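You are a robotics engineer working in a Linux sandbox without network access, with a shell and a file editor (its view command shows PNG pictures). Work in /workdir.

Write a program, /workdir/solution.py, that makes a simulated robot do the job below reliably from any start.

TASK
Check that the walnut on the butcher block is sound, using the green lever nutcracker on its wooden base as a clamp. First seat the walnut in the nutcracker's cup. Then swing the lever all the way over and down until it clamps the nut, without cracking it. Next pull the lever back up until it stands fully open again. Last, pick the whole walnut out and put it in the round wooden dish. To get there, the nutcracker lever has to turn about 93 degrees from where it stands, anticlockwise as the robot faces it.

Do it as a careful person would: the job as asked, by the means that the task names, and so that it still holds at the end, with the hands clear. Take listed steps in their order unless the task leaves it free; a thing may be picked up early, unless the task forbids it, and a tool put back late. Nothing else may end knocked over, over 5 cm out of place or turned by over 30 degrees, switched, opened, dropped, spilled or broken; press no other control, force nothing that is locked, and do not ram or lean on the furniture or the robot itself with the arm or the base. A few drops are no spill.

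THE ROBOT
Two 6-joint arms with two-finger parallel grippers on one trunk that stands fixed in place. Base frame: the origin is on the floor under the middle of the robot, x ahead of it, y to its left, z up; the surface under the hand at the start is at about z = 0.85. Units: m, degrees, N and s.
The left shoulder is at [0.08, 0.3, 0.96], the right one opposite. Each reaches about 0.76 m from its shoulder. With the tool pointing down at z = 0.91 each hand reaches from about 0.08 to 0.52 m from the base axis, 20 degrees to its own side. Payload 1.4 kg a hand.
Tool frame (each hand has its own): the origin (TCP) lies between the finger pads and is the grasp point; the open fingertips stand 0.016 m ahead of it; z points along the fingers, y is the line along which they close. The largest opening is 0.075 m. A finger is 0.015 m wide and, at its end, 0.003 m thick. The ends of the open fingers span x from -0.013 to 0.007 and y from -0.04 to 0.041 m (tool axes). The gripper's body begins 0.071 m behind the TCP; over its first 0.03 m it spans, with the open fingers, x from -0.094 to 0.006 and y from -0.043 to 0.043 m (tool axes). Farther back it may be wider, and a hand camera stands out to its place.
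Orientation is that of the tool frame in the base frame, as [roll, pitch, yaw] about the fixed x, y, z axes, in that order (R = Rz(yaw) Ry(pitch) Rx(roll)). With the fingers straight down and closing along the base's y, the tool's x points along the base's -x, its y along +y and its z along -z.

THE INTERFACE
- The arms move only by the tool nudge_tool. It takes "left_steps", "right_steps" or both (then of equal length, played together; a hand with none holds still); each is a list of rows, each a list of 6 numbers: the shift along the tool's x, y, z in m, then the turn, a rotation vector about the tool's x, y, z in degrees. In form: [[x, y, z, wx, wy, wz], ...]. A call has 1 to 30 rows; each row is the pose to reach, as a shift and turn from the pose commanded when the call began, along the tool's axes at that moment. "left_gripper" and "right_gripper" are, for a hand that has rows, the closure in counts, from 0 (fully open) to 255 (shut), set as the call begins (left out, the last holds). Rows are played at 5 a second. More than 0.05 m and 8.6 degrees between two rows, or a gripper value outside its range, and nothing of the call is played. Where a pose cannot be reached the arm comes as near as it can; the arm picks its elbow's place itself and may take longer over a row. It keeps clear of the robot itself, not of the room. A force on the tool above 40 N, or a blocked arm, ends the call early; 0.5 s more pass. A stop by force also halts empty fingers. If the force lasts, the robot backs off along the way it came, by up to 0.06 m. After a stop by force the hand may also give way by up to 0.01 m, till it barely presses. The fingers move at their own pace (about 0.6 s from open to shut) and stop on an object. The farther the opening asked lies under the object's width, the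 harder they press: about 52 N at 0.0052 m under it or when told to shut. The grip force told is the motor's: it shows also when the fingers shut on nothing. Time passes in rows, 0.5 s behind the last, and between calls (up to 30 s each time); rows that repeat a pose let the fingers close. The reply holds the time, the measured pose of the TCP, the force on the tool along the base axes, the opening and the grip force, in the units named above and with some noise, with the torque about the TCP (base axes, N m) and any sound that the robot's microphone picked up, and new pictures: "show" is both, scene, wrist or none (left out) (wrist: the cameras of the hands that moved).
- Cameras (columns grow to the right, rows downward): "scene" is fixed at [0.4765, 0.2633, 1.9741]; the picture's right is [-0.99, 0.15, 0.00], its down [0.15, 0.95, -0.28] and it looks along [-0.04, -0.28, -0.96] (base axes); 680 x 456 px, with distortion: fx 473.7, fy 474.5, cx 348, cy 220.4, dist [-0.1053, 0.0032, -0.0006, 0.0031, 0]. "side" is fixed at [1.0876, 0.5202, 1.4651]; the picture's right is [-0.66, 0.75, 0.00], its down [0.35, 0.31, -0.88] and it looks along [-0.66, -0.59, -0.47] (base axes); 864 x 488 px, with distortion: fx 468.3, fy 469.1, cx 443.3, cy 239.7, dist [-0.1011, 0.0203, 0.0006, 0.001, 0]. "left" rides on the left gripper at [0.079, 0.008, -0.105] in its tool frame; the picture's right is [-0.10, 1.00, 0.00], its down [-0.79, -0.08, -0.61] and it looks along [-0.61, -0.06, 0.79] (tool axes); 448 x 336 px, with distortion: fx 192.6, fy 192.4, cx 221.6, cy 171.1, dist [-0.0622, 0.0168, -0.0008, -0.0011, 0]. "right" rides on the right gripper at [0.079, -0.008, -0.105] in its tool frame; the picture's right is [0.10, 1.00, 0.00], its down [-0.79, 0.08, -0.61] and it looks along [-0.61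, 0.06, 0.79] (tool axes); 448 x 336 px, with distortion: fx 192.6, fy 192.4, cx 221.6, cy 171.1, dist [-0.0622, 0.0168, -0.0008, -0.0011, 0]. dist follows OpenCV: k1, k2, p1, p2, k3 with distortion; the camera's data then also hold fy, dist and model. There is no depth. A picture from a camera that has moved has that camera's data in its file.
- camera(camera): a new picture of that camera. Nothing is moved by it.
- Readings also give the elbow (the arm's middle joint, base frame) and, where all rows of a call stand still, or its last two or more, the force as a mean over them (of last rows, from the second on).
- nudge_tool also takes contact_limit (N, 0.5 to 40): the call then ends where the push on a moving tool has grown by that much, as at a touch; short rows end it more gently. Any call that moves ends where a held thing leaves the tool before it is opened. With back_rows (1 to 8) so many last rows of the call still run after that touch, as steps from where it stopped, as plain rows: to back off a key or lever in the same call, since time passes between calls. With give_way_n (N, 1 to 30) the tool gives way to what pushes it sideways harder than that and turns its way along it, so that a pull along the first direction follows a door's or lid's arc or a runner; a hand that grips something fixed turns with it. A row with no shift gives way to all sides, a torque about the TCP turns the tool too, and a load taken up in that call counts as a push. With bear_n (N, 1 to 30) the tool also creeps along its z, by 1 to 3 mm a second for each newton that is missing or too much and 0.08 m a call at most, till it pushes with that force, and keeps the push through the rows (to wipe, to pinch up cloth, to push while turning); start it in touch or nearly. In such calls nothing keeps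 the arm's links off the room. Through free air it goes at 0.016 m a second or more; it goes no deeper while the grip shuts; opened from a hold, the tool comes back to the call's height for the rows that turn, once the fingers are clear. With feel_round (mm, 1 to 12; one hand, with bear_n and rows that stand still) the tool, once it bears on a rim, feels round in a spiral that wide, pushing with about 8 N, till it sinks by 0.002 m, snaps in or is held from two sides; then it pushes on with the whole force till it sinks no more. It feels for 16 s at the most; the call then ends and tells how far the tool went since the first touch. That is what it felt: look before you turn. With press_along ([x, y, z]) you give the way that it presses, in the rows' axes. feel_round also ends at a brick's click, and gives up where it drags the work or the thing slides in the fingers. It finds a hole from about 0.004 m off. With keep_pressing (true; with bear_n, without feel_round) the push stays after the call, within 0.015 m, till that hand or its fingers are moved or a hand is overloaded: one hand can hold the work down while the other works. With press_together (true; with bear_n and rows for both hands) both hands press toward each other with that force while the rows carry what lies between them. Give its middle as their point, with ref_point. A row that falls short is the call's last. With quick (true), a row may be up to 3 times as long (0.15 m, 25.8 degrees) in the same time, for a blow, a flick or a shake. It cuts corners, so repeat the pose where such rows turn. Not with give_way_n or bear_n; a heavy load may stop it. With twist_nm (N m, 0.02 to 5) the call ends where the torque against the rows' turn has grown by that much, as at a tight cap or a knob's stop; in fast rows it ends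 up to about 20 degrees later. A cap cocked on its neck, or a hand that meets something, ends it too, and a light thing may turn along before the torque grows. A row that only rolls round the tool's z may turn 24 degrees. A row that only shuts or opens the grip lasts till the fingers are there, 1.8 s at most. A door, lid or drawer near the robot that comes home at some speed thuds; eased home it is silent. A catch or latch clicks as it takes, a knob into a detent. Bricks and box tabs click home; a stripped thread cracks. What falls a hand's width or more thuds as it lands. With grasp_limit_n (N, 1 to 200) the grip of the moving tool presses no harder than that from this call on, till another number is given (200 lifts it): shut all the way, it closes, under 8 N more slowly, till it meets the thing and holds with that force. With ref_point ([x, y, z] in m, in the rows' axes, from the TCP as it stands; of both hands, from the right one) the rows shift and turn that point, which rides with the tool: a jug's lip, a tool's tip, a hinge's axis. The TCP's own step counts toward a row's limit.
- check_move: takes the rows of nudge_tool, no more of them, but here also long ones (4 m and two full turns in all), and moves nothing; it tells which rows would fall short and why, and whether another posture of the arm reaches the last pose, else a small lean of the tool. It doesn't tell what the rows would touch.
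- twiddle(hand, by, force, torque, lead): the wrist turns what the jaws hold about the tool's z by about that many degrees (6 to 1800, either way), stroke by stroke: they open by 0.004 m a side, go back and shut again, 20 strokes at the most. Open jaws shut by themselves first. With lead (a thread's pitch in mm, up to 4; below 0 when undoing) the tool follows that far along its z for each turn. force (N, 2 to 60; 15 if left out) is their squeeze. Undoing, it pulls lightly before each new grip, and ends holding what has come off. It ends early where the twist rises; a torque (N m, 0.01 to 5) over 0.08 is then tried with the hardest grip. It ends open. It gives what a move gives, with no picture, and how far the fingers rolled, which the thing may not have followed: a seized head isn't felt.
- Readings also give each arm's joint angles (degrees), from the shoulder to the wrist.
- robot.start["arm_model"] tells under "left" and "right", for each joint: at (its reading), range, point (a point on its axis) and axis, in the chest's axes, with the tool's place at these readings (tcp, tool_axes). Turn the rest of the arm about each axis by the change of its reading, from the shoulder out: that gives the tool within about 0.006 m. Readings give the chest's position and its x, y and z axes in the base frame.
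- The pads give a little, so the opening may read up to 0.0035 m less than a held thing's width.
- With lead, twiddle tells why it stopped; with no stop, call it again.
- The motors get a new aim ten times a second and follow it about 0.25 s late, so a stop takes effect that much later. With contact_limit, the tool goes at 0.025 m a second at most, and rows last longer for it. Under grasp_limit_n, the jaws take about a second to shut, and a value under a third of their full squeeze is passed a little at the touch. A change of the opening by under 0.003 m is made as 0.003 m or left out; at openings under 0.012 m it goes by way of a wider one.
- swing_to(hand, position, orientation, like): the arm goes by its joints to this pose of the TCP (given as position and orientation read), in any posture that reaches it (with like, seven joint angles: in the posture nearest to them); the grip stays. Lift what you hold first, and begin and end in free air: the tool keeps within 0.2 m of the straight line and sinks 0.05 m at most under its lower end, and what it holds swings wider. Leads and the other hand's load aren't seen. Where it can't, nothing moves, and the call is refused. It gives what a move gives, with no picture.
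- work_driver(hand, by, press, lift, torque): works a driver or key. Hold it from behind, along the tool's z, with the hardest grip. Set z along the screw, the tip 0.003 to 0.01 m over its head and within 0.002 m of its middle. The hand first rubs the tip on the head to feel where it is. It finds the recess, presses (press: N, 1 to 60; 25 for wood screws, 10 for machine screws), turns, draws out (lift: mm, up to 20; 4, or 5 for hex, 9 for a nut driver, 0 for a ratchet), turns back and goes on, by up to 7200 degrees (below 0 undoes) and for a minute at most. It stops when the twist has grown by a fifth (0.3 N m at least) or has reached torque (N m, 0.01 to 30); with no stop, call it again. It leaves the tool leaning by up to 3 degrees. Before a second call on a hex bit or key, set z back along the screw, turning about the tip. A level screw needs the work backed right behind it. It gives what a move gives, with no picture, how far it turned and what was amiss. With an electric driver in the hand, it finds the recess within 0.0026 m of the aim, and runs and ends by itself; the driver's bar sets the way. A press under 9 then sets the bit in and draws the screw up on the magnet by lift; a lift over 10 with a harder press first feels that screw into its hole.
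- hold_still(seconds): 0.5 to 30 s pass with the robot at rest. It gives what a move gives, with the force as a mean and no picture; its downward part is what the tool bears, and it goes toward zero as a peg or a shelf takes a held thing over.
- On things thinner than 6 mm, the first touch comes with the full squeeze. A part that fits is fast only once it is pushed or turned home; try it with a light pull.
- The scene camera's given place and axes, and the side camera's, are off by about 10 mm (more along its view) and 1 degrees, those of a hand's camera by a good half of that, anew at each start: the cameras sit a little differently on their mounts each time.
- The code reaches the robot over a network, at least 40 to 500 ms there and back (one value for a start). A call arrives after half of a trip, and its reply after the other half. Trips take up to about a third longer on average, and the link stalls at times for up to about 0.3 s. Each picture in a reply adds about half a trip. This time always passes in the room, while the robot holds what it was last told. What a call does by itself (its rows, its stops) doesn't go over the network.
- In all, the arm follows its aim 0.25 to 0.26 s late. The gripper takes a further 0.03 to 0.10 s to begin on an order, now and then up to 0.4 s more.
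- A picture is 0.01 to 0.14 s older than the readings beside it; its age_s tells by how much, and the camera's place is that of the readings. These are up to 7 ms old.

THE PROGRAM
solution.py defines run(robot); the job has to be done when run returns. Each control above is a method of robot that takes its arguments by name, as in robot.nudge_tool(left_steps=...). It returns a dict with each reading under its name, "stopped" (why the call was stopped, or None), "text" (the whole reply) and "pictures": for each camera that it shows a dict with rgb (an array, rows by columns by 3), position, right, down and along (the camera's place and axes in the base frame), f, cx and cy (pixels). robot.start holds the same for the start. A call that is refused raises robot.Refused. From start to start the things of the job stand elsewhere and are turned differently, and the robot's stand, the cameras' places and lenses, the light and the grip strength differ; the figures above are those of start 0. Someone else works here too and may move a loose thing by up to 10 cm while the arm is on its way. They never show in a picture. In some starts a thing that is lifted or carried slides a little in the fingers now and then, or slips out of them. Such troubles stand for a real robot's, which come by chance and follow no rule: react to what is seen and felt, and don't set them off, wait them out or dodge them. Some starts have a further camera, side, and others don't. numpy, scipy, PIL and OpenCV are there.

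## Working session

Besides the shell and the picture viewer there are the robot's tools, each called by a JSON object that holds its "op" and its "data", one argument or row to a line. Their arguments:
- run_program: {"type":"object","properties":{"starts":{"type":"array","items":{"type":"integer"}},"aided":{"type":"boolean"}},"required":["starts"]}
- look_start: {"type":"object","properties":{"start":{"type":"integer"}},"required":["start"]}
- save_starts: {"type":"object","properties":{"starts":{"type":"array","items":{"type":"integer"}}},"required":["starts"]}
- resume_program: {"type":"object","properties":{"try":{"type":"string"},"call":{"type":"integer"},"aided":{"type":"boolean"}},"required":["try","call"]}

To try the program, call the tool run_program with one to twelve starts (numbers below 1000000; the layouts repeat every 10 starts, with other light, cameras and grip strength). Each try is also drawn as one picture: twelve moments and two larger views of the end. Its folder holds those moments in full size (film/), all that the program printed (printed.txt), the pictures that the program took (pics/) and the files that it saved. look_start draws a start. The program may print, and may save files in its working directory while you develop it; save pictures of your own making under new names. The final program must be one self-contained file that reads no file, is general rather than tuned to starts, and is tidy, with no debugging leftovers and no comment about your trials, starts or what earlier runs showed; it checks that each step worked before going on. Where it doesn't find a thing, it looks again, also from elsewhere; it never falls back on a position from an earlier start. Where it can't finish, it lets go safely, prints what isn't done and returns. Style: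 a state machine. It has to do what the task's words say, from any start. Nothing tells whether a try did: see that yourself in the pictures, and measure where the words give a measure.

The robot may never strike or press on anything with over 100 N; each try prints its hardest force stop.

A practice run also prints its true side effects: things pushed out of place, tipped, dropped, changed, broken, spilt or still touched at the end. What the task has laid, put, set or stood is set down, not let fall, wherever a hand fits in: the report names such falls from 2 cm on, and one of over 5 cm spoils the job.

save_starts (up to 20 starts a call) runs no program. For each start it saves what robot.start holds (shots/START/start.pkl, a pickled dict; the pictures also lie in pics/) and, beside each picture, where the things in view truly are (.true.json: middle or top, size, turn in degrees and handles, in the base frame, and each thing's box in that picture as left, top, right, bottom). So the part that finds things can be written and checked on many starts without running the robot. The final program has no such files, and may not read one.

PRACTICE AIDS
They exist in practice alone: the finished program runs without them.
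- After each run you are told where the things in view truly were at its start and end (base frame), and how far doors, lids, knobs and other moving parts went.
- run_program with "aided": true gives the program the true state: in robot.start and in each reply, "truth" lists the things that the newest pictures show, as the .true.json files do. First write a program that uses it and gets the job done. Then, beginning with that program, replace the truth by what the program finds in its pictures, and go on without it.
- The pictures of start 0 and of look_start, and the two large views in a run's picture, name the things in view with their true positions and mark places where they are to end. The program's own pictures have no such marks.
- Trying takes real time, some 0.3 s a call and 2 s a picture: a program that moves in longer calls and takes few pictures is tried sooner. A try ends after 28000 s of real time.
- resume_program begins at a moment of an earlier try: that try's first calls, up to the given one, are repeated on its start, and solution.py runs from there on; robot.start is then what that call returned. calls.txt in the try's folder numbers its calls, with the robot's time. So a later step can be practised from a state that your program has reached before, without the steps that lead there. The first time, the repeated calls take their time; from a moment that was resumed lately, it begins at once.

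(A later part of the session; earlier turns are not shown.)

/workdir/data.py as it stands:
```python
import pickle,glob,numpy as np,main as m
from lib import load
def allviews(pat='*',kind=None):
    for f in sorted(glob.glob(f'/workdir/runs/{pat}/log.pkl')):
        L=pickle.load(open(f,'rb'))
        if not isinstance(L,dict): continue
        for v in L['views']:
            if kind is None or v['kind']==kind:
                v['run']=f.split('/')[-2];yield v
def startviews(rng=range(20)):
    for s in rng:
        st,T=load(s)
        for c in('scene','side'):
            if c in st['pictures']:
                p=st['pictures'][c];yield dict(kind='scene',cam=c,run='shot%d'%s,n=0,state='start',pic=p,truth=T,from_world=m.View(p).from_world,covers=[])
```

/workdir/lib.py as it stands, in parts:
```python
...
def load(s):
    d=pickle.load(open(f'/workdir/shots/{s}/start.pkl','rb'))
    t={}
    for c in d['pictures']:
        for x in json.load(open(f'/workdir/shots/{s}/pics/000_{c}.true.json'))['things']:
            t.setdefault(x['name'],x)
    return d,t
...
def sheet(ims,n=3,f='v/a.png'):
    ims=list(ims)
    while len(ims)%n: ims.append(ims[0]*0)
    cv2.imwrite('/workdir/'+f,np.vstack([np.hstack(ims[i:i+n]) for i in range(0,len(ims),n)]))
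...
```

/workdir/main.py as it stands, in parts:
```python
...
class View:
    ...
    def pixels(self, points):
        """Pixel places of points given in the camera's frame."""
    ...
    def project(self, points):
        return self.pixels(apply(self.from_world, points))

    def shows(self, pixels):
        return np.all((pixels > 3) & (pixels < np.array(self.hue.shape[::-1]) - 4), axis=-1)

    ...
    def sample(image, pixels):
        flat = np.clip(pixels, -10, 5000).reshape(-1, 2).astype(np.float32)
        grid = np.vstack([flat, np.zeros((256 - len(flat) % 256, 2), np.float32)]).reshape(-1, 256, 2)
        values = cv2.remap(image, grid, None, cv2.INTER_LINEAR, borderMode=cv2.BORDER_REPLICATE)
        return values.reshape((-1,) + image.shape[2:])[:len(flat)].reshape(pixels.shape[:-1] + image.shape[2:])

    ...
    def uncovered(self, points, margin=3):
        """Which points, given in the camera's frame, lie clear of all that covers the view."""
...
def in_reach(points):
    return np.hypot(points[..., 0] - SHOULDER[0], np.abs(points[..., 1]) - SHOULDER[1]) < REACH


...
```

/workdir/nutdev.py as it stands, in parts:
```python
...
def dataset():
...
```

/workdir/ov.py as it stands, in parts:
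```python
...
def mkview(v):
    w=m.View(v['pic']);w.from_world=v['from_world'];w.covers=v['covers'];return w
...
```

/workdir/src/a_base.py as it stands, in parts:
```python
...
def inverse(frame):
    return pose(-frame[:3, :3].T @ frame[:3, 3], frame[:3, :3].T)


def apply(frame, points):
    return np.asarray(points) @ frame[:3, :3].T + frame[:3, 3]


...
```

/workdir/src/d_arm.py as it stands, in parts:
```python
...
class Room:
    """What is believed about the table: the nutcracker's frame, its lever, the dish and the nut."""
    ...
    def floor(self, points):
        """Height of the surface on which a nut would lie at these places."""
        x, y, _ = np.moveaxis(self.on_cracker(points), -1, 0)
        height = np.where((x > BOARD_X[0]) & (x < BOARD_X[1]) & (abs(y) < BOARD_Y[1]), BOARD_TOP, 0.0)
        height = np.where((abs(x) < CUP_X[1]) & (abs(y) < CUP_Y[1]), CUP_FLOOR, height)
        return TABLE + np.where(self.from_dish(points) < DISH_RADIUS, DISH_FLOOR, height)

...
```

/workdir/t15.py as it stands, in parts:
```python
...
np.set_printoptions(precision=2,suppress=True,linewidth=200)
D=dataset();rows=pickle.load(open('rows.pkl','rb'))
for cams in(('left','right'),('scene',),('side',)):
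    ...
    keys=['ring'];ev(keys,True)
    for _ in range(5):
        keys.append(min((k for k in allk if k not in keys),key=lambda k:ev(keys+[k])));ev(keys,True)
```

View /workdir/v/a.png

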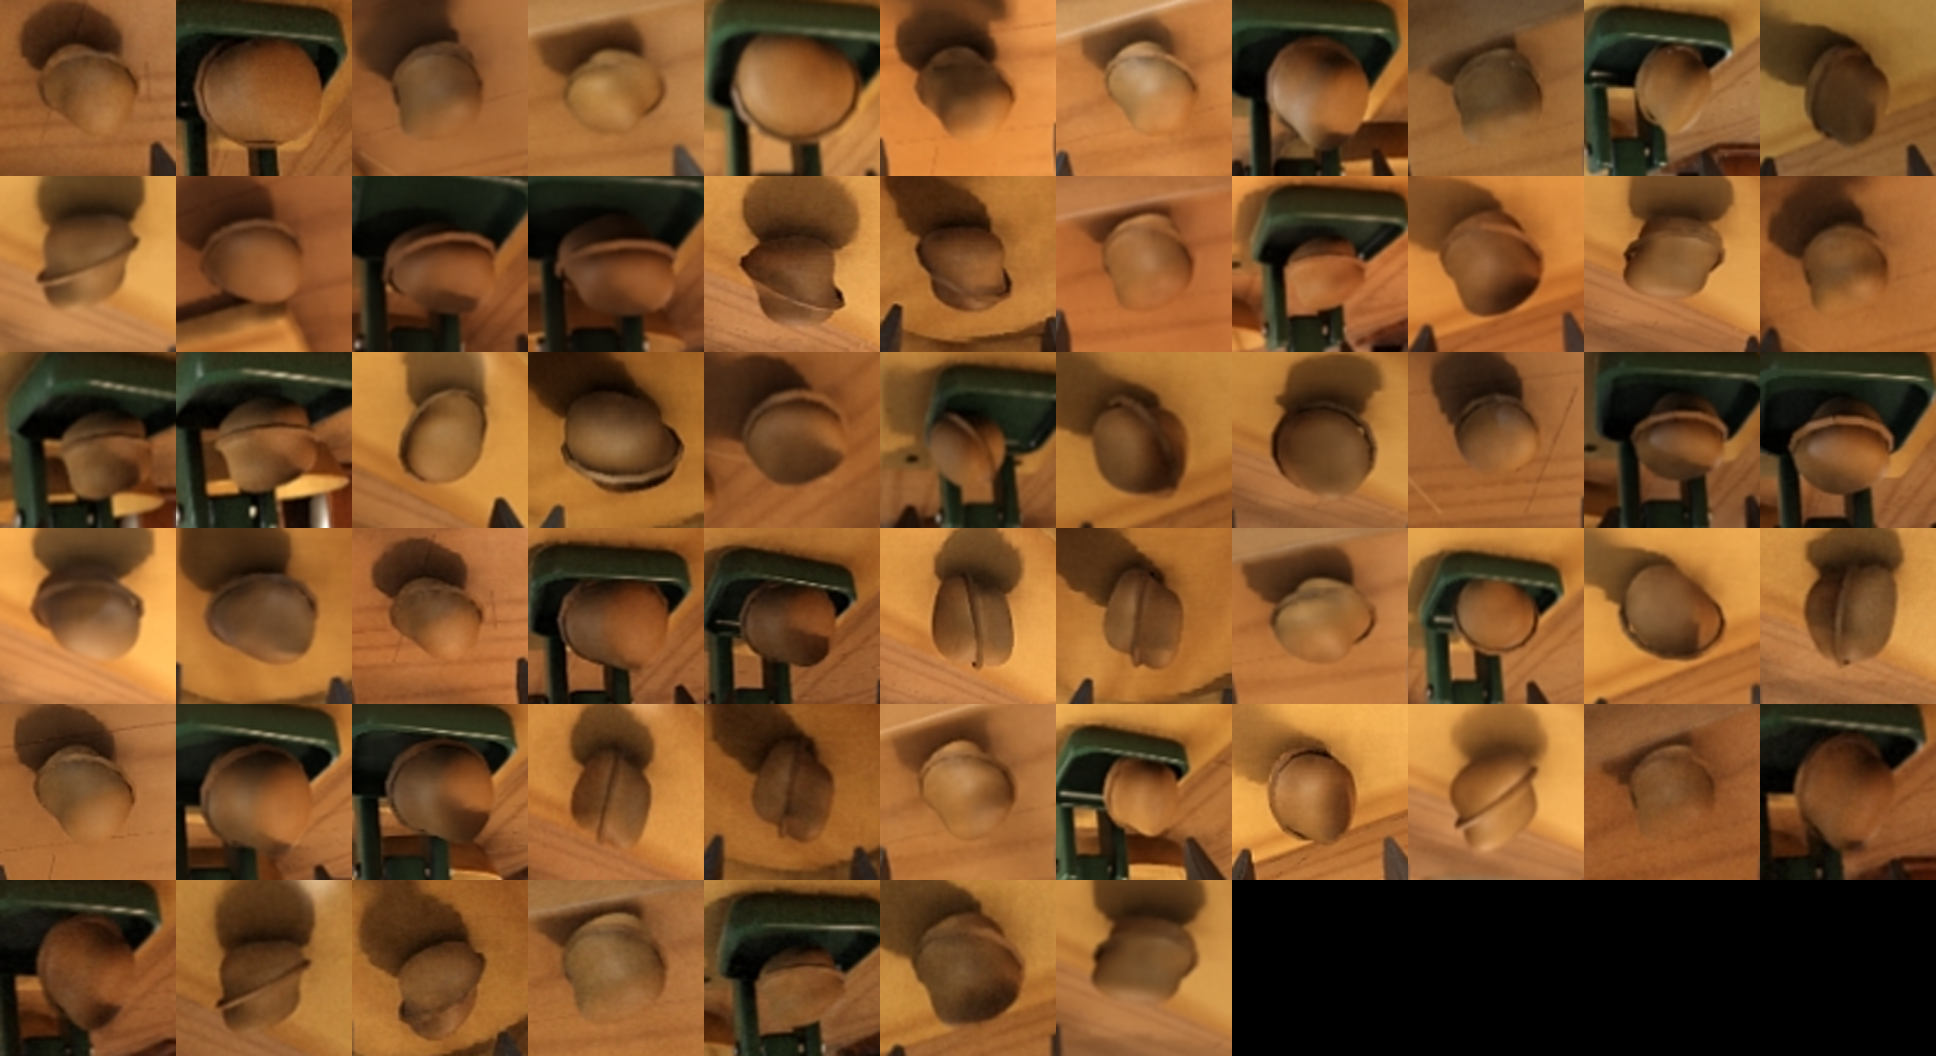

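```bash
cd /workdir; cat > t18.py <<'E'
import pickle,numpy as np,cv2,main as m,sys,time
from nutdev import dataset
from ov import mkview
from lib import sheet
np.set_printoptions(precision=1,suppress=True,linewidth=200)
D=dataset();out=pickle.load(open('coarse.pkl','rb'))
def slopes(w,sig):
    L=cv2.GaussianBlur(w.log,(0,0),sig) if sig else w.log
    ch=np.dstack([L[...,1],2.5*(L[...,0]-L[...,1]),(L[...,1]-L[...,2])])
    return cv2.Sobel(ch,-1,1,0)/8,cv2.Sobel(ch,-1,0,1)/8
def refine(w,c,sig=.5,eps=.03,bend=.03,prod=.5,wd=.5):
    N=48;th=np.arange(N)*2*np.pi/N;radii=np.arange(.88,1.36,.04)
    X=m.apply(w.from_world,c);ray=X/np.linalg.norm(X);e1=np.cross(ray,(0,1,0));e1/=np.linalg.norm(e1);e2=np.cross(ray,e1)
    u=np.outer(np.cos(th),e1)+np.outer(np.sin(th),e2)
    g=np.arange(-.007,.0071,.0005);off=m.box(g,g,[0])[:,:2];Cs=X+off@np.array([e1,e2])
    P=w.pixels(Cs[:,None,None]+m.NUT_RADIUS*u[:,None]*radii[:,None])
    t=np.roll(P,-1,1)-np.roll(P,1,1);n=np.stack([t[...,1],-t[...,0]],-1)/np.linalg.norm(t,axis=-1,keepdims=True)
    gx,gy=(w.sample(a,P) for a in slopes(w,sig))
    a=np.linalg.norm(gx*n[...,:1]+gy*n[...,1:],axis=-1);b=np.linalg.norm(gx*n[...,1:]-gy*n[...,:1],axis=-1)
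    e=np.maximum(a-.7*b,0);e=e/(e+eps)
    inside=w.sample(w.wood,P-3*n*np.sign(((P-P.mean(1,keepdims=True))*n).sum()))
    e=e*(1-wd+wd*inside)
    S=(1-prod)*(e[:,:N//2]+e[:,N//2:])/2+prod*np.sqrt(e[:,:N//2]*e[:,N//2:])
    cost=bend*(np.arange(len(radii))[:,None]-np.arange(len(radii)))**2
    tot=np.zeros((len(Cs),len(radii)));laps=[]
    for k in range(N):
        tot=(tot[:,:,None]-cost).max(1)+S[:,k%(N//2)]
    sc=tot.max(1)/N-0.02*(off**2).sum(1)/.005**2
    k=sc.argmax()
    return m.apply(m.inverse(w.from_world),Cs[k]),sc[k]
if __name__=='__main__':
  for kw in eval(sys.argv[1]):
    ims=[];E=[]
    for i,c,s in out:
        v=D[i];w=mkview(v);f,sc=refine(w,c,**kw);p=w.project(c)
        im=cv2.getRectSubPix(v['pic']['rgb'][...,::-1].copy(),(80,80),tuple(p));k=2.2;im=cv2.resize(im,None,fx=k,fy=k,interpolation=cv2.INTER_CUBIC)
        q=(w.project(f)-p+40)*k;cv2.drawMarker(im,tuple(q.round().astype(int)),(255,255,0),0,10)
        X=m.apply(w.from_world,f);ray=X/np.linalg.norm(X);e1=np.cross(ray,(0,1,0));e1/=np.linalg.norm(e1);e2=np.cross(ray,e1);th=np.arange(16)*np.pi/8
        for z in (w.pixels(X+.0165*(np.outer(np.cos(th),e1)+np.outer(np.sin(th),e2)))-p+40)*k: cv2.circle(im,tuple(z.round().astype(int)),1,(255,255,0),-1)
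        cv2.putText(im,'%.2f'%sc,(2,14),0,.45,(0,255,255),1);ims.append(im)
        T=m.apply(w.from_world,v['c']);Xc=m.apply(w.from_world,c)
        if v['located'] and abs(m.apply(m.inverse(v['C']),v['c'])[0])<.15: E.append([(Xc-T)@e1,(Xc-T)@e2,(X-T)@e1,(X-T)@e2])
    E=np.array(E)*1000;print(kw,len(E),'mean',E.mean(0),'sd',E.std(0).round(2).tolist(),'max',abs(E).max(0))
  sheet(ims[int(sys.argv[2])::2],11)
E
time python3 t18.py "[dict(sig=0),dict(eps=.06),dict(eps=.015),dict(bend=.1),dict(bend=.01),dict(prod=0),dict(prod=1),dict(wd=0),dict(wd=1),{}]" 0
```

```text
{'sig': 0} 76 mean [0.2 1.4 0.2 0.3] sd [1.99, 2.4, 1.12, 1.4] max [7.2 6.3 2.9 3.2]
{'eps': 0.06} 76 mean [0.2 1.4 0.2 0.2] sd [1.99, 2.39, 1.12, 1.36] max [7.2 6.3 2.9 3.2]
{'eps': 0.015} 76 mean [0.2 1.4 0.3 0.2] sd [1.99, 2.39, 1.18, 1.45] max [7.2 6.3 3.4 3.2]
{'bend': 0.1} 76 mean [0.2 1.4 0.2 0.3] sd [1.99, 2.41, 1.2, 1.67] max [7.2 6.4 2.9 6.9]
{'bend': 0.01} 76 mean [0.2 1.4 0.4 0.2] sd [2.0, 2.39, 1.3, 1.46] max [7.2 6.3 4.7 3.7]
{'prod': 0} 76 mean [0.2 1.4 0.3 0.3] sd [1.99, 2.4, 1.11, 1.42] max [7.2 6.4 2.9 3.9]
{'prod': 1} 76 mean [0.2 1.4 0.3 0.2] sd [1.99, 2.4, 1.15, 1.37] max [7.2 6.3 2.9 3.2]
{'wd': 0} 76 mean [0.2 1.4 0.4 0.4] sd [2.01, 2.4, 1.27, 1.47] max [7.3 6.3 4.7 4.3]
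{'wd': 1} 76 mean [0.2 1.4 0.2 0.2] sd [1.99, 2.4, 1.15, 1.38] max [7.2 6.3 2.9 3.2]
{} 76 mean [0.2 1.4 0.2 0.2] sd [1.99, 2.4, 1.15, 1.38] max [7.2 6.3 2.9 3.2]
real	3m13.776s
user	3m1.295s
sys	0m19.057s
```

View /workdir/v/a.png

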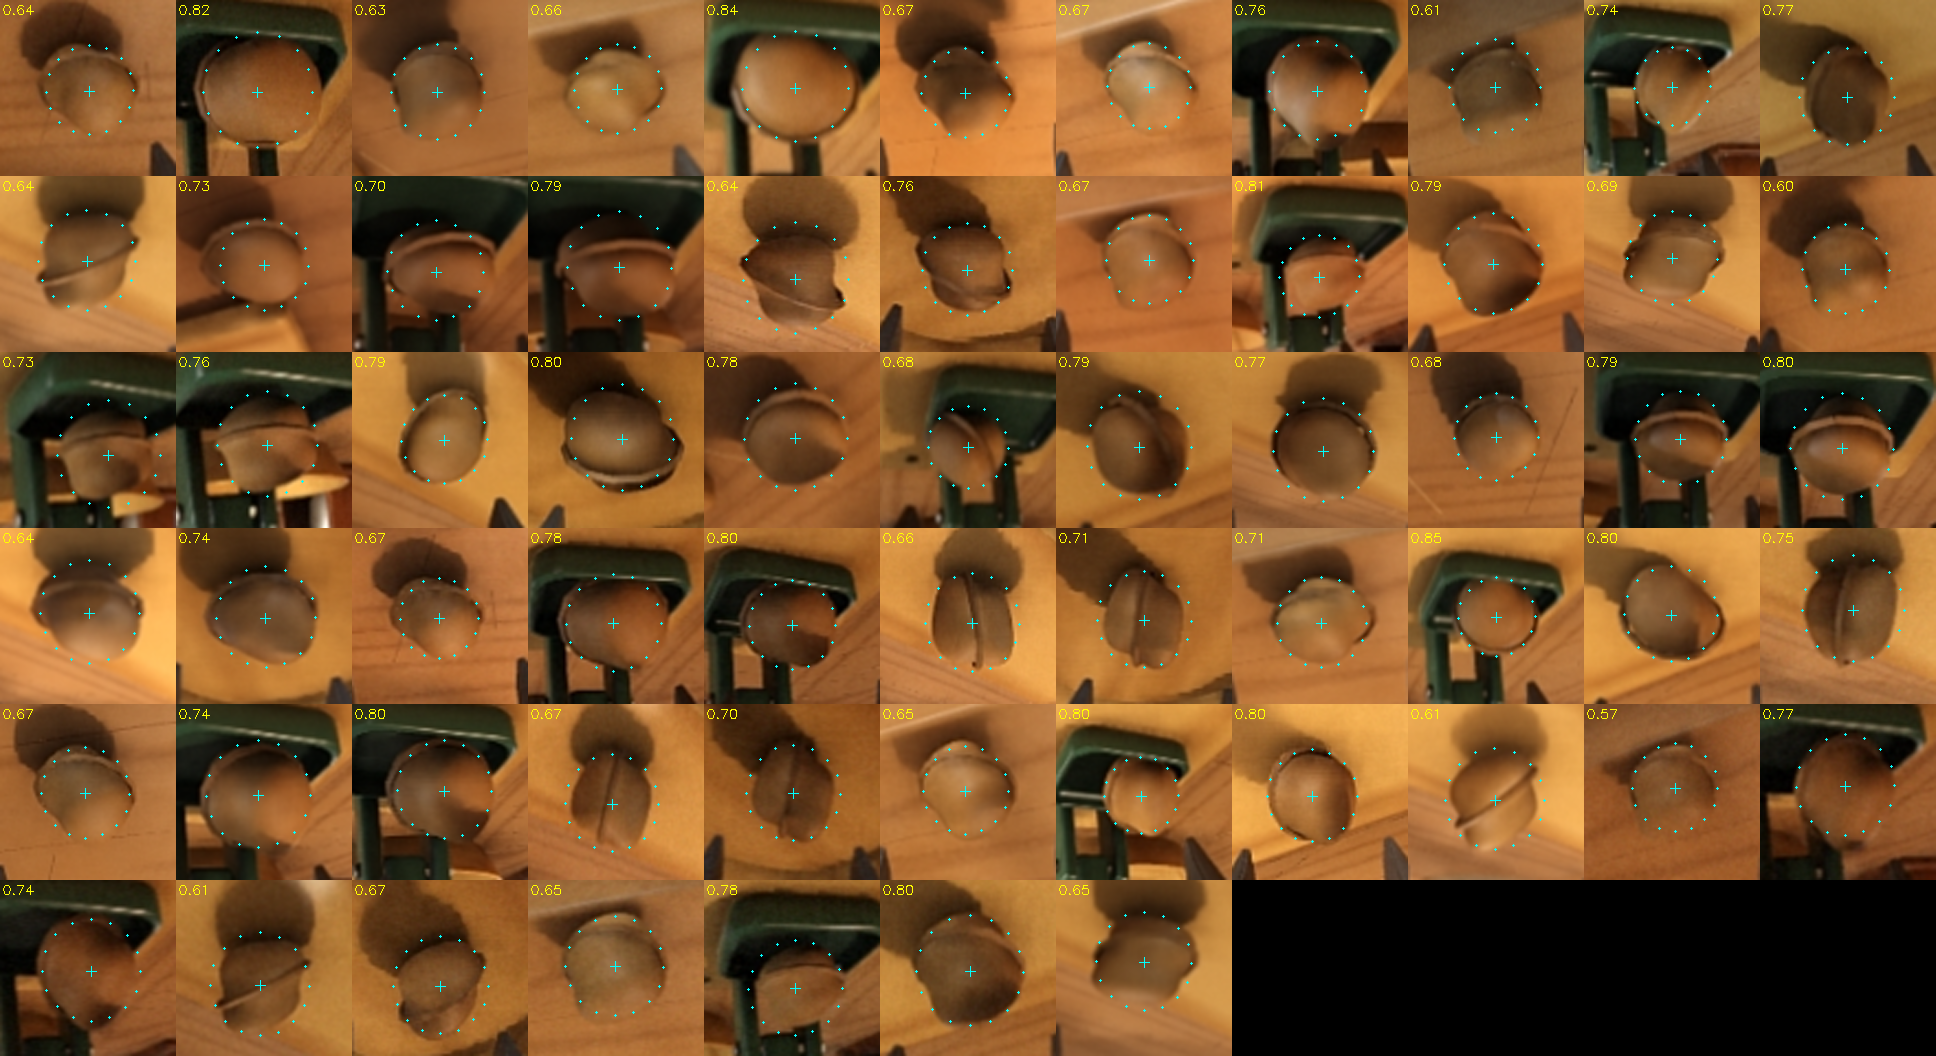

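```bash
cd /workdir; cat > t19.py <<'E'
import pickle,numpy as np,cv2,main as m,sys,time
from nutdev import dataset
from ov import mkview
from scipy.ndimage import maximum_filter
from t18 import slopes
D=dataset();coarse={i:c for i,c,s in pickle.load(open('coarse.pkl','rb'))}
def rings(w,cs,N,radii):
    X=m.apply(w.from_world,cs);ray=X/np.linalg.norm(X,axis=1,keepdims=True)
    e1=np.cross(ray,w.from_world[:3,2]+1e-3);e1/=np.linalg.norm(e1,axis=1,keepdims=True);e2=np.cross(e1,ray)
    p=w.pixels(X);j1=w.pixels(X+.0145*e1)-p;j2=w.pixels(X+.0145*e2)-p;th=np.arange(N)*2*np.pi/N
    d=j1[:,None]*np.cos(th)[:,None]+j2[:,None]*np.sin(th)[:,None]
    t=np.roll(d,-1,1)-np.roll(d,1,1);t/=np.linalg.norm(t,axis=-1,keepdims=True)
    return p,d,t,th,X
def sym(w,cs,G,N,radii,eps,bend):
    p,d,t,th,X=rings(w,cs,N,radii)
    P=p[:,None,None]+d[:,:,None]*radii[:,None]
    gx,gy=(w.sample(a,P) for a in G);tx,ty=t[:,:,None,:1].astype(np.float32),t[:,:,None,1:].astype(np.float32)
    a=np.linalg.norm(gx*ty-gy*tx,axis=-1);b=np.linalg.norm(gx*tx+gy*ty,axis=-1)
    e=np.maximum(a-.7*b,0);e=e/(e+eps)*w.sample(w.wood,P-.18*d[:,:,None])
    S=np.sqrt(e[:,:N//2]*e[:,N//2:])
    cost=(bend*(radii[:,None]-radii)**2).astype(np.float32);tot=np.zeros((len(cs),len(radii)),np.float32)
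    for k in range(N//2): tot=(tot[:,:,None]-cost).max(1)+S[:,k]
    Sm=lambda im,k:w.sample(im,p[:,None]+k*d)
    inn=np.concatenate([Sm(w.log,.25),Sm(w.log,.6)],1);mi=inn.mean(1);mo=np.median(Sm(w.log,1.6),1)
    rg=lambda a:a[...,0]-a[...,1];gb=lambda a:a[...,1]-a[...,2]
    return dict(sym=tot.max(1)/(N//2),mean=S.mean((1,2)),emean=e.mean((1,2)),wood=np.concatenate([Sm(w.wood,.25),Sm(w.wood,.7)],1).mean(1),
      top=np.clip((Sm(w.log,.7)[...,1]*np.sin(th)).mean(1),-.3,.15),under=np.clip(Sm(w.log,1.35)[...,1].min(1)-mi[:,1],-1,.3),std=np.minimum(inn[...,1].std(1),.4),
      dark=np.clip(mi[:,1]-mo[:,1],-1,.3),drg=np.clip(rg(mi)-rg(mo),-.15,.15),dgb=np.clip(gb(mi)-gb(mo),-.3,.3),
      rim=np.clip(Sm(w.log,.3)[...,1].mean(1)-Sm(w.log,.9)[...,1].mean(1),-.4,.4)),w.shows(p)&w.uncovered(X)&(X[:,2]>.05)
def one(i):
    v=D[i];rows=[]
    w=mkview(v);room=m.Room();room.cracker=v['C'];room.dish=v['dish'];wrist=v['kind']=='look'
    if wrist and i not in coarse: return []
    c=coarse[i] if wrist else v['c'];Xc=m.apply(w.from_world,c);dist=np.linalg.norm(Xc)
    if not w.shows(w.project(c)): return []
    g=np.stack(np.meshgrid(*( [np.arange(-.12,.12,.003)+v['c'][k]+.001 for k in(0,1)] if wrist else [np.arange(.34,.72,.003),np.arange(-.5,.5,.003)]),indexing='ij'),-1)
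    rest=lambda g:np.concatenate([g,room.floor(np.concatenate([g,0*g[...,:1]],-1))[...,None]+.0145],-1)
    cs=rest(g).reshape(-1,3)
    F,ok=sym(w,cs,slopes(w,1.0 if wrist else 0),24,np.arange(.92,1.33,.1),.03,5);ok&=m.in_reach(cs)
    s=(F['sym']*ok).reshape(g.shape[:2]);pk=np.flatnonzero((s==maximum_filter(s,5))&(s>0));pk=pk[np.argsort(-s.ravel()[pk])][:12]
    G=slopes(w,.5 if wrist else 0);fine=m.box(*[np.arange(-.004,.0041,.001)]*2,[0])
    for rank,k in enumerate(pk):
        f,_=sym(w,cs[k]+fine,G,48,np.arange(.88,1.36,.04),.03,20);j=f['sym'].argmax()
        off=m.apply(w.from_world,cs[k]+fine[j])-Xc;ray=Xc/dist;perp=np.linalg.norm(off-off@ray*ray)
        rows.append((i,v['cam'],perp,dict({a:b[j] for a,b in f.items()},coarse=s.ravel()[k]),cs[k]+fine[j],rank))
    return rows
if __name__=='__main__':
    from multiprocessing import Pool
    cv2.setNumThreads(1)
    rows=sum(Pool(2).map(one,range(len(D))),[]);pickle.dump(rows,open('rows2.pkl','wb'))
E
time OMP_NUM_THREADS=1 python3 t19.py; sed -e 's/rows.pkl/rows2.pkl/; s/keys=\[.ring.\]/keys=["sym"]/; s/range(5)/range(4)/; s/pp>.011/pp>.014/; s/pp<.008/pp<.009/g' t15.py > t20.py; python3 t20.py
```

```text
('left', 'right') {'sym': 1.0} loss 581 bad 17 of 124 [('20', 37), ('22', 13), ('22', 15), ('25', 78), ('25', 115), ('25', 117), ('27', 13), ('27', 15), ('30', 77), ('30', 79)] margin [-0.07 -0.02  0.14] pos [0.56 0.62 0.72] neg [0.55 0.74 0.85]
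('left', 'right') {'sym': 1.0, 'top': 0.9} loss 368 bad 10 of 124 [('22', 13), ('22', 15), ('25', 115), ('25', 117), ('27', 13), ('32', 13), ('34', 13), ('34', 15), ('35', 13), ('37', 35)] margin [-0.02  0.02  0.19] pos [0.61 0.67 0.78] neg [0.6  0.75 0.84]
('left', 'right') {'sym': 1.0, 'top': 0.9, 'dgb': -0.51} loss 250 bad 8 of 124 [('22', 13), ('22', 15), ('25', 115), ('25', 117), ('27', 13), ('28', 30), ('32', 13), ('37', 35)] margin [-0.01  0.04  0.22] pos [0.62 0.69 0.82] neg [0.59 0.73 0.86]
('left', 'right') {'sym': 1.0, 'top': 0.67, 'dgb': -0.4, 'emean': -0.32} loss 236 bad 7 of 124 [('22', 13), ('22', 15), ('25', 115), ('25', 117), ('32', 13), ('35', 102), ('37', 35)] margin [-0.    0.03  0.19] pos [0.48 0.53 0.64] neg [0.45 0.56 0.69]
('left', 'right') {'sym': 1.0, 'top': 0.7, 'dgb': -0.35, 'emean': -0.37, 'std': -0.24} loss 218 bad 5 of 124 [('22', 13), ('22', 15), ('32', 13), ('32', 76), ('37', 35)] margin [0.01 0.05 0.19] pos [0.44 0.48 0.58] neg [0.39 0.48 0.6 ]
('scene',) {'sym': 1.0} loss 272 bad 13 of 60 [('20', 7), ('22', 7), ('24', 7), ('26', 7), ('26', 115), ('31', 161), ('28', 7), ('29', 7), ('29', 95), ('30', 97)] margin [-0.06 -0.04  0.08] pos [-7.28  0.66  0.77] neg [0.68 0.75 0.82]
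('scene',) {'sym': 1.0, 'dgb': -0.31} loss 223 bad 9 of 60 [('20', 7), ('26', 7), ('31', 161), ('28', 7), ('29', 7), ('33', 7), ('34', 7), ('34', 32), ('34', 93)] margin [-0.09 -0.03  0.11] pos [-7.28  0.67  0.79] neg [0.66 0.76 0.82]
('scene',) {'sym': 1.0, 'dgb': -0.33, 'top': 0.53} loss 196 bad 8 of 60 [('20', 7), ('24', 7), ('28', 7), ('29', 7), ('33', 7), ('34', 7), ('34', 32), ('34', 93)] margin [-0.06 -0.02  0.1 ] pos [-7.27  0.7   0.8 ] neg [0.69 0.77 0.81]
('scene',) {'sym': 1.0, 'dgb': -0.38, 'top': 0.46, 'under': -0.07} loss 183 bad 8 of 60 [('20', 7), ('24', 7), ('28', 7), ('29', 7), ('33', 7), ('34', 7), ('34', 32), ('34', 93)] margin [-0.06 -0.05  0.12] pos [-7.26  0.72  0.85] neg [0.72 0.8  0.86]
('scene',) {'sym': 1.0, 'dgb': -0.39, 'top': 0.39, 'under': -0.15, 'dark': -0.09} loss 173 bad 8 of 60 [('20', 7), ('24', 7), ('28', 7), ('29', 7), ('33', 7), ('34', 7), ('34', 32), ('34', 93)] margin [-0.05 -0.04  0.13] pos [-7.25  0.77  0.91] neg [0.76 0.84 0.9 ]
('side',) {'sym': 1.0} loss 250 bad 15 of 58 [('21', 8), ('22', 43), ('23', 8), ('24', 8), ('26', 8), ('31', 8), ('31', 122), ('31', 162), ('28', 124), ('29', 8)] margin [-9.65 -0.09  0.08] pos [-9.    0.65  0.8 ] neg [0.69 0.79 0.85]
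('side',) {'sym': 1.0, 'top': 1.82} loss 65 bad 5 of 58 [('23', 8), ('24', 8), ('31', 8), ('28', 124), ('30', 8)] margin [-9.75  0.07  0.3 ] pos [-9.    0.9   1.06] neg [0.75 0.86 0.97]
('side',) {'sym': 1.0, 'top': 1.68, 'under': 0.1} loss 57 bad 6 of 58 [('23', 8), ('24', 8), ('26', 8), ('31', 8), ('28', 124), ('30', 8)] margin [-9.69  0.06  0.32] pos [-9.    0.81  0.99] neg [0.67 0.76 0.92]
('side',) {'sym': 1.0, 'top': 1.33, 'under': 0.15, 'rim': 0.31} loss 44 bad 5 of 58 [('23', 8), ('24', 8), ('31', 8), ('28', 124), ('30', 8)] margin [-9.63  0.09  0.34] pos [-9.    0.76  0.98] neg [0.63 0.72 0.87]
('side',) {'sym': 1.0, 'top': 3.11, 'under': 0.37, 'rim': 0.75, 'coarse': 1.49} loss 41 bad 5 of 58 [('23', 8), ('24', 8), ('31', 8), ('28', 124), ('30', 8)] margin [-10.56   0.19   0.83] pos [-9.    1.85  2.41] neg [1.54 1.75 2.06]
real	1m43.312s
user	2m51.800s
sys	0m25.448s
```

```bash
cd /workdir; cat > t21.py <<'E'
from t19 import *
R=pickle.load(open('rows.pkl','rb'))
def two(i):
    Q=[r for r in R if r[0]==i][:14]
    if not Q: return []
    v=D[i];w=mkview(v);wrist=v['kind']=='look';rows=[]
    c=coarse[i] if wrist else v['c'];Xc=m.apply(w.from_world,c);dist=np.linalg.norm(Xc)
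    G=slopes(w,.5 if wrist else 0);fine=m.box(*[np.arange(-.005,.0051,.001)]*2,[0])
    for rank,r in enumerate(Q):
        f,_=sym(w,r[4]+fine,G,48,np.arange(.88,1.36,.04),.03,20);j=f['sym'].argmax()
        off=m.apply(w.from_world,r[4]+fine[j])-Xc;ray=Xc/dist;perp=np.linalg.norm(off-off@ray*ray)
        rows.append((i,v['cam'],perp,dict({'f'+a:b[j] for a,b in f.items()},**r[3]),r[4]+fine[j],rank))
    return rows
if __name__=='__main__':
    from multiprocessing import Pool
    cv2.setNumThreads(1)
    rows=sum(Pool(2).map(two,range(len(D))),[]);pickle.dump(rows,open('rows2.pkl','wb'))
E
time OMP_NUM_THREADS=1 python3 t21.py; sed -e 's/rows.pkl/rows2.pkl/; s/range(5)/range(5)/; s/pp>.011/pp>.014/; s/pp<.008/pp<.009/g' t15.py > t20.py; python3 t20.py
```

```text
('left', 'right') {'ring': 1.0} loss 255 bad 9 of 124 [('25', 115), ('25', 117), ('30', 13), ('30', 15), ('30', 17), ('30', 77), ('34', 122), ('35', 102), ('37', 35)] margin [-0.02  0.04  0.16] pos [0.71 0.76 0.82] neg [0.68 0.75 0.86]
('left', 'right') {'ring': 1.0, 'top': 0.48} loss 150 bad 4 of 124 [('25', 115), ('25', 117), ('30', 15), ('35', 102)] margin [0.04 0.07 0.2 ] pos [0.75 0.81 0.87] neg [0.68 0.78 0.87]
('left', 'right') {'ring': 1.0, 'top': 0.26, 'ringmean': -0.27} loss 113 bad 3 of 124 [('25', 117), ('30', 15), ('35', 102)] margin [0.04 0.06 0.16] pos [0.67 0.69 0.74] neg [0.59 0.65 0.72]
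('left', 'right') {'ring': 1.0, 'top': 0.31, 'ringmean': -0.32, 'fsym': 0.2} loss 96 bad 3 of 124 [('25', 115), ('25', 117), ('35', 102)] margin [0.05 0.07 0.2 ] pos [0.78 0.8  0.87] neg [0.68 0.75 0.83]
('left', 'right') {'ring': 1.0, 'top': 0.33, 'ringmean': -0.27, 'fsym': 0.23, 'inring': -0.09} loss 87 bad 3 of 124 [('25', 115), ('25', 117), ('35', 102)] margin [0.07 0.08 0.22] pos [0.8  0.83 0.9 ] neg [0.69 0.78 0.86]
('left', 'right') {'ring': 1.0, 'top': 0.26, 'ringmean': -0.28, 'fsym': 0.15, 'inring': -0.08, 'frim': 0.06} loss 80 bad 0 of 124 [] margin [0.06 0.09 0.21] pos [0.76 0.78 0.84] neg [0.65 0.72 0.78]
('scene',) {'ring': 1.0} loss 176 bad 4 of 60 [('29', 7), ('33', 7), ('34', 32), ('34', 93)] margin [-0.03  0.01  0.13] pos [0.63 0.7  0.78] neg [0.62 0.75 0.79]
('scene',) {'ring': 1.0, 'funder': -0.1} loss 142 bad 2 of 60 [('28', 7), ('34', 93)] margin [0.03 0.05 0.16] pos [0.7  0.75 0.87] neg [0.69 0.77 0.84]
('scene',) {'ring': 1.0, 'funder': -0.1, 'inring': -0.16} loss 107 bad 2 of 60 [('34', 93), ('35', 120)] margin [0.05 0.07 0.16] pos [0.68 0.72 0.83] neg [0.65 0.73 0.77]
('scene',) {'ring': 1.0, 'funder': -0.12, 'inring': -0.2, 'dgb': -0.23} loss 88 bad 0 of 60 [] margin [0.04 0.07 0.19] pos [0.68 0.74 0.83] neg [0.65 0.72 0.78]
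('scene',) {'ring': 1.0, 'funder': -0.1, 'inring': -0.16, 'dgb': -0.19, 'ringmean': -0.22} loss 82 bad 0 of 60 [] margin [0.03 0.05 0.15] pos [0.61 0.65 0.71] neg [0.57 0.62 0.66]
('scene',) {'ring': 1.0, 'funder': -0.1, 'inring': -0.17, 'dgb': -0.22, 'ringmean': -0.37, 'femean': 0.24} loss 74 bad 0 of 60 [] margin [0.04 0.05 0.17] pos [0.68 0.72 0.8 ] neg [0.63 0.69 0.73]
('side',) {'ring': 1.0} loss 212 bad 9 of 58 [('21', 8), ('23', 8), ('24', 8), ('26', 8), ('31', 8), ('28', 124), ('30', 8), ('34', 8), ('37', 126)] margin [-9.64 -0.1   0.1 ] pos [-9.    0.62  0.8 ] neg [0.69 0.74 0.75]
('side',) {'ring': 1.0, 'top': 1.06} loss 79 bad 6 of 58 [('23', 8), ('24', 8), ('31', 8), ('28', 124), ('30', 8), ('37', 126)] margin [-9.73  0.04  0.26] pos [-9.   0.8  1. ] neg [0.74 0.79 0.85]
('side',) {'ring': 1.0, 'top': 4.43, 'fsym': 2.11} loss 43 bad 5 of 58 [('23', 8), ('24', 8), ('31', 8), ('28', 124), ('30', 8)] margin [-11.18   0.31   1.12] pos [-9.    2.56  3.4 ] neg [2.25 2.45 2.74]
('side',) {'ring': 1.0, 'top': 8.45, 'fsym': 7.43, 'ftop': 9.84} loss 35 bad 5 of 58 [('23', 8), ('24', 8), ('31', 8), ('28', 124), ('30', 8)] margin [-15.31   1.14   3.45] pos [-9.    7.36  9.92] neg [6.41 6.96 7.84]
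('side',) {'ring': 1.0, 'top': 6.22, 'fsym': 5.78, 'ftop': 8.66, 'dgb': -1.92} loss 26 bad 5 of 58 [('23', 8), ('24', 8), ('31', 8), ('28', 124), ('30', 8)] margin [-13.64   0.91   2.68] pos [-9.    6.22  7.69] neg [5.03 5.48 5.94]
('side',) {'ring': 1.0, 'top': 3.56, 'fsym': 3.41, 'ftop': 6.02, 'dgb': -1.18, 'dhue': -0.05} loss 21 bad 5 of 58 [('23', 8), ('24', 8), ('31', 8), ('28', 124), ('30', 8)] margin [-12.05   0.86   1.92] pos [-9.    4.14  5.14] neg [3.29 3.59 3.79]
real	0m23.397s
user	0m41.991s
sys	0m1.215s
```

```bash
cd /workdir; cat > t22.py <<'E'
import pickle,numpy as np,cv2,main as m,sys
from nutdev import dataset
from ov import mkview
from lib import sheet
D=dataset();rows=pickle.load(open('rows2.pkl','rb'));ims=[]
for cams,W,sz in((('left','right'),dict(ring=1,top=.3,ringmean=-.28,fsym=.2,inring=-.08,frim=.06),80),(('scene',),dict(ring=1,funder=-.1,inring=-.18,dgb=-.2,ringmean=-.2),40)):
    R=[r for r in rows if r[1] in cams];s=np.array([sum(W[k]*r[3][k] for k in W) for r in R]);pp=np.array([r[2] for r in R]);ids=np.array([r[0] for r in R])
    neg=[max(np.flatnonzero((ids==i)&(pp>.014)),key=lambda k:s[k]) for i in set(ids)];pos=[max(np.flatnonzero((ids==i)&(pp<.009)),key=lambda k:s[k]) for i in set(ids)]
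    for k in sorted(neg,key=lambda k:-s[k])[:22]+sorted(pos,key=lambda k:s[k])[:11]:
        v=D[R[k][0]];w=mkview(v);p=w.project(R[k][4])
        im=cv2.resize(cv2.getRectSubPix(v['pic']['rgb'][...,::-1].copy(),(sz,sz),tuple(p)),(176,176),interpolation=cv2.INTER_CUBIC)
        cv2.putText(im,'%.2f %s/%d %.0f'%(s[k],v['run'][-2:],v['n'],pp[k]*1000),(2,14),0,.45,(0,255,255),1);ims.append(im)
sheet(ims,11)
E
python3 t22.py
```

```text
(no output)
```

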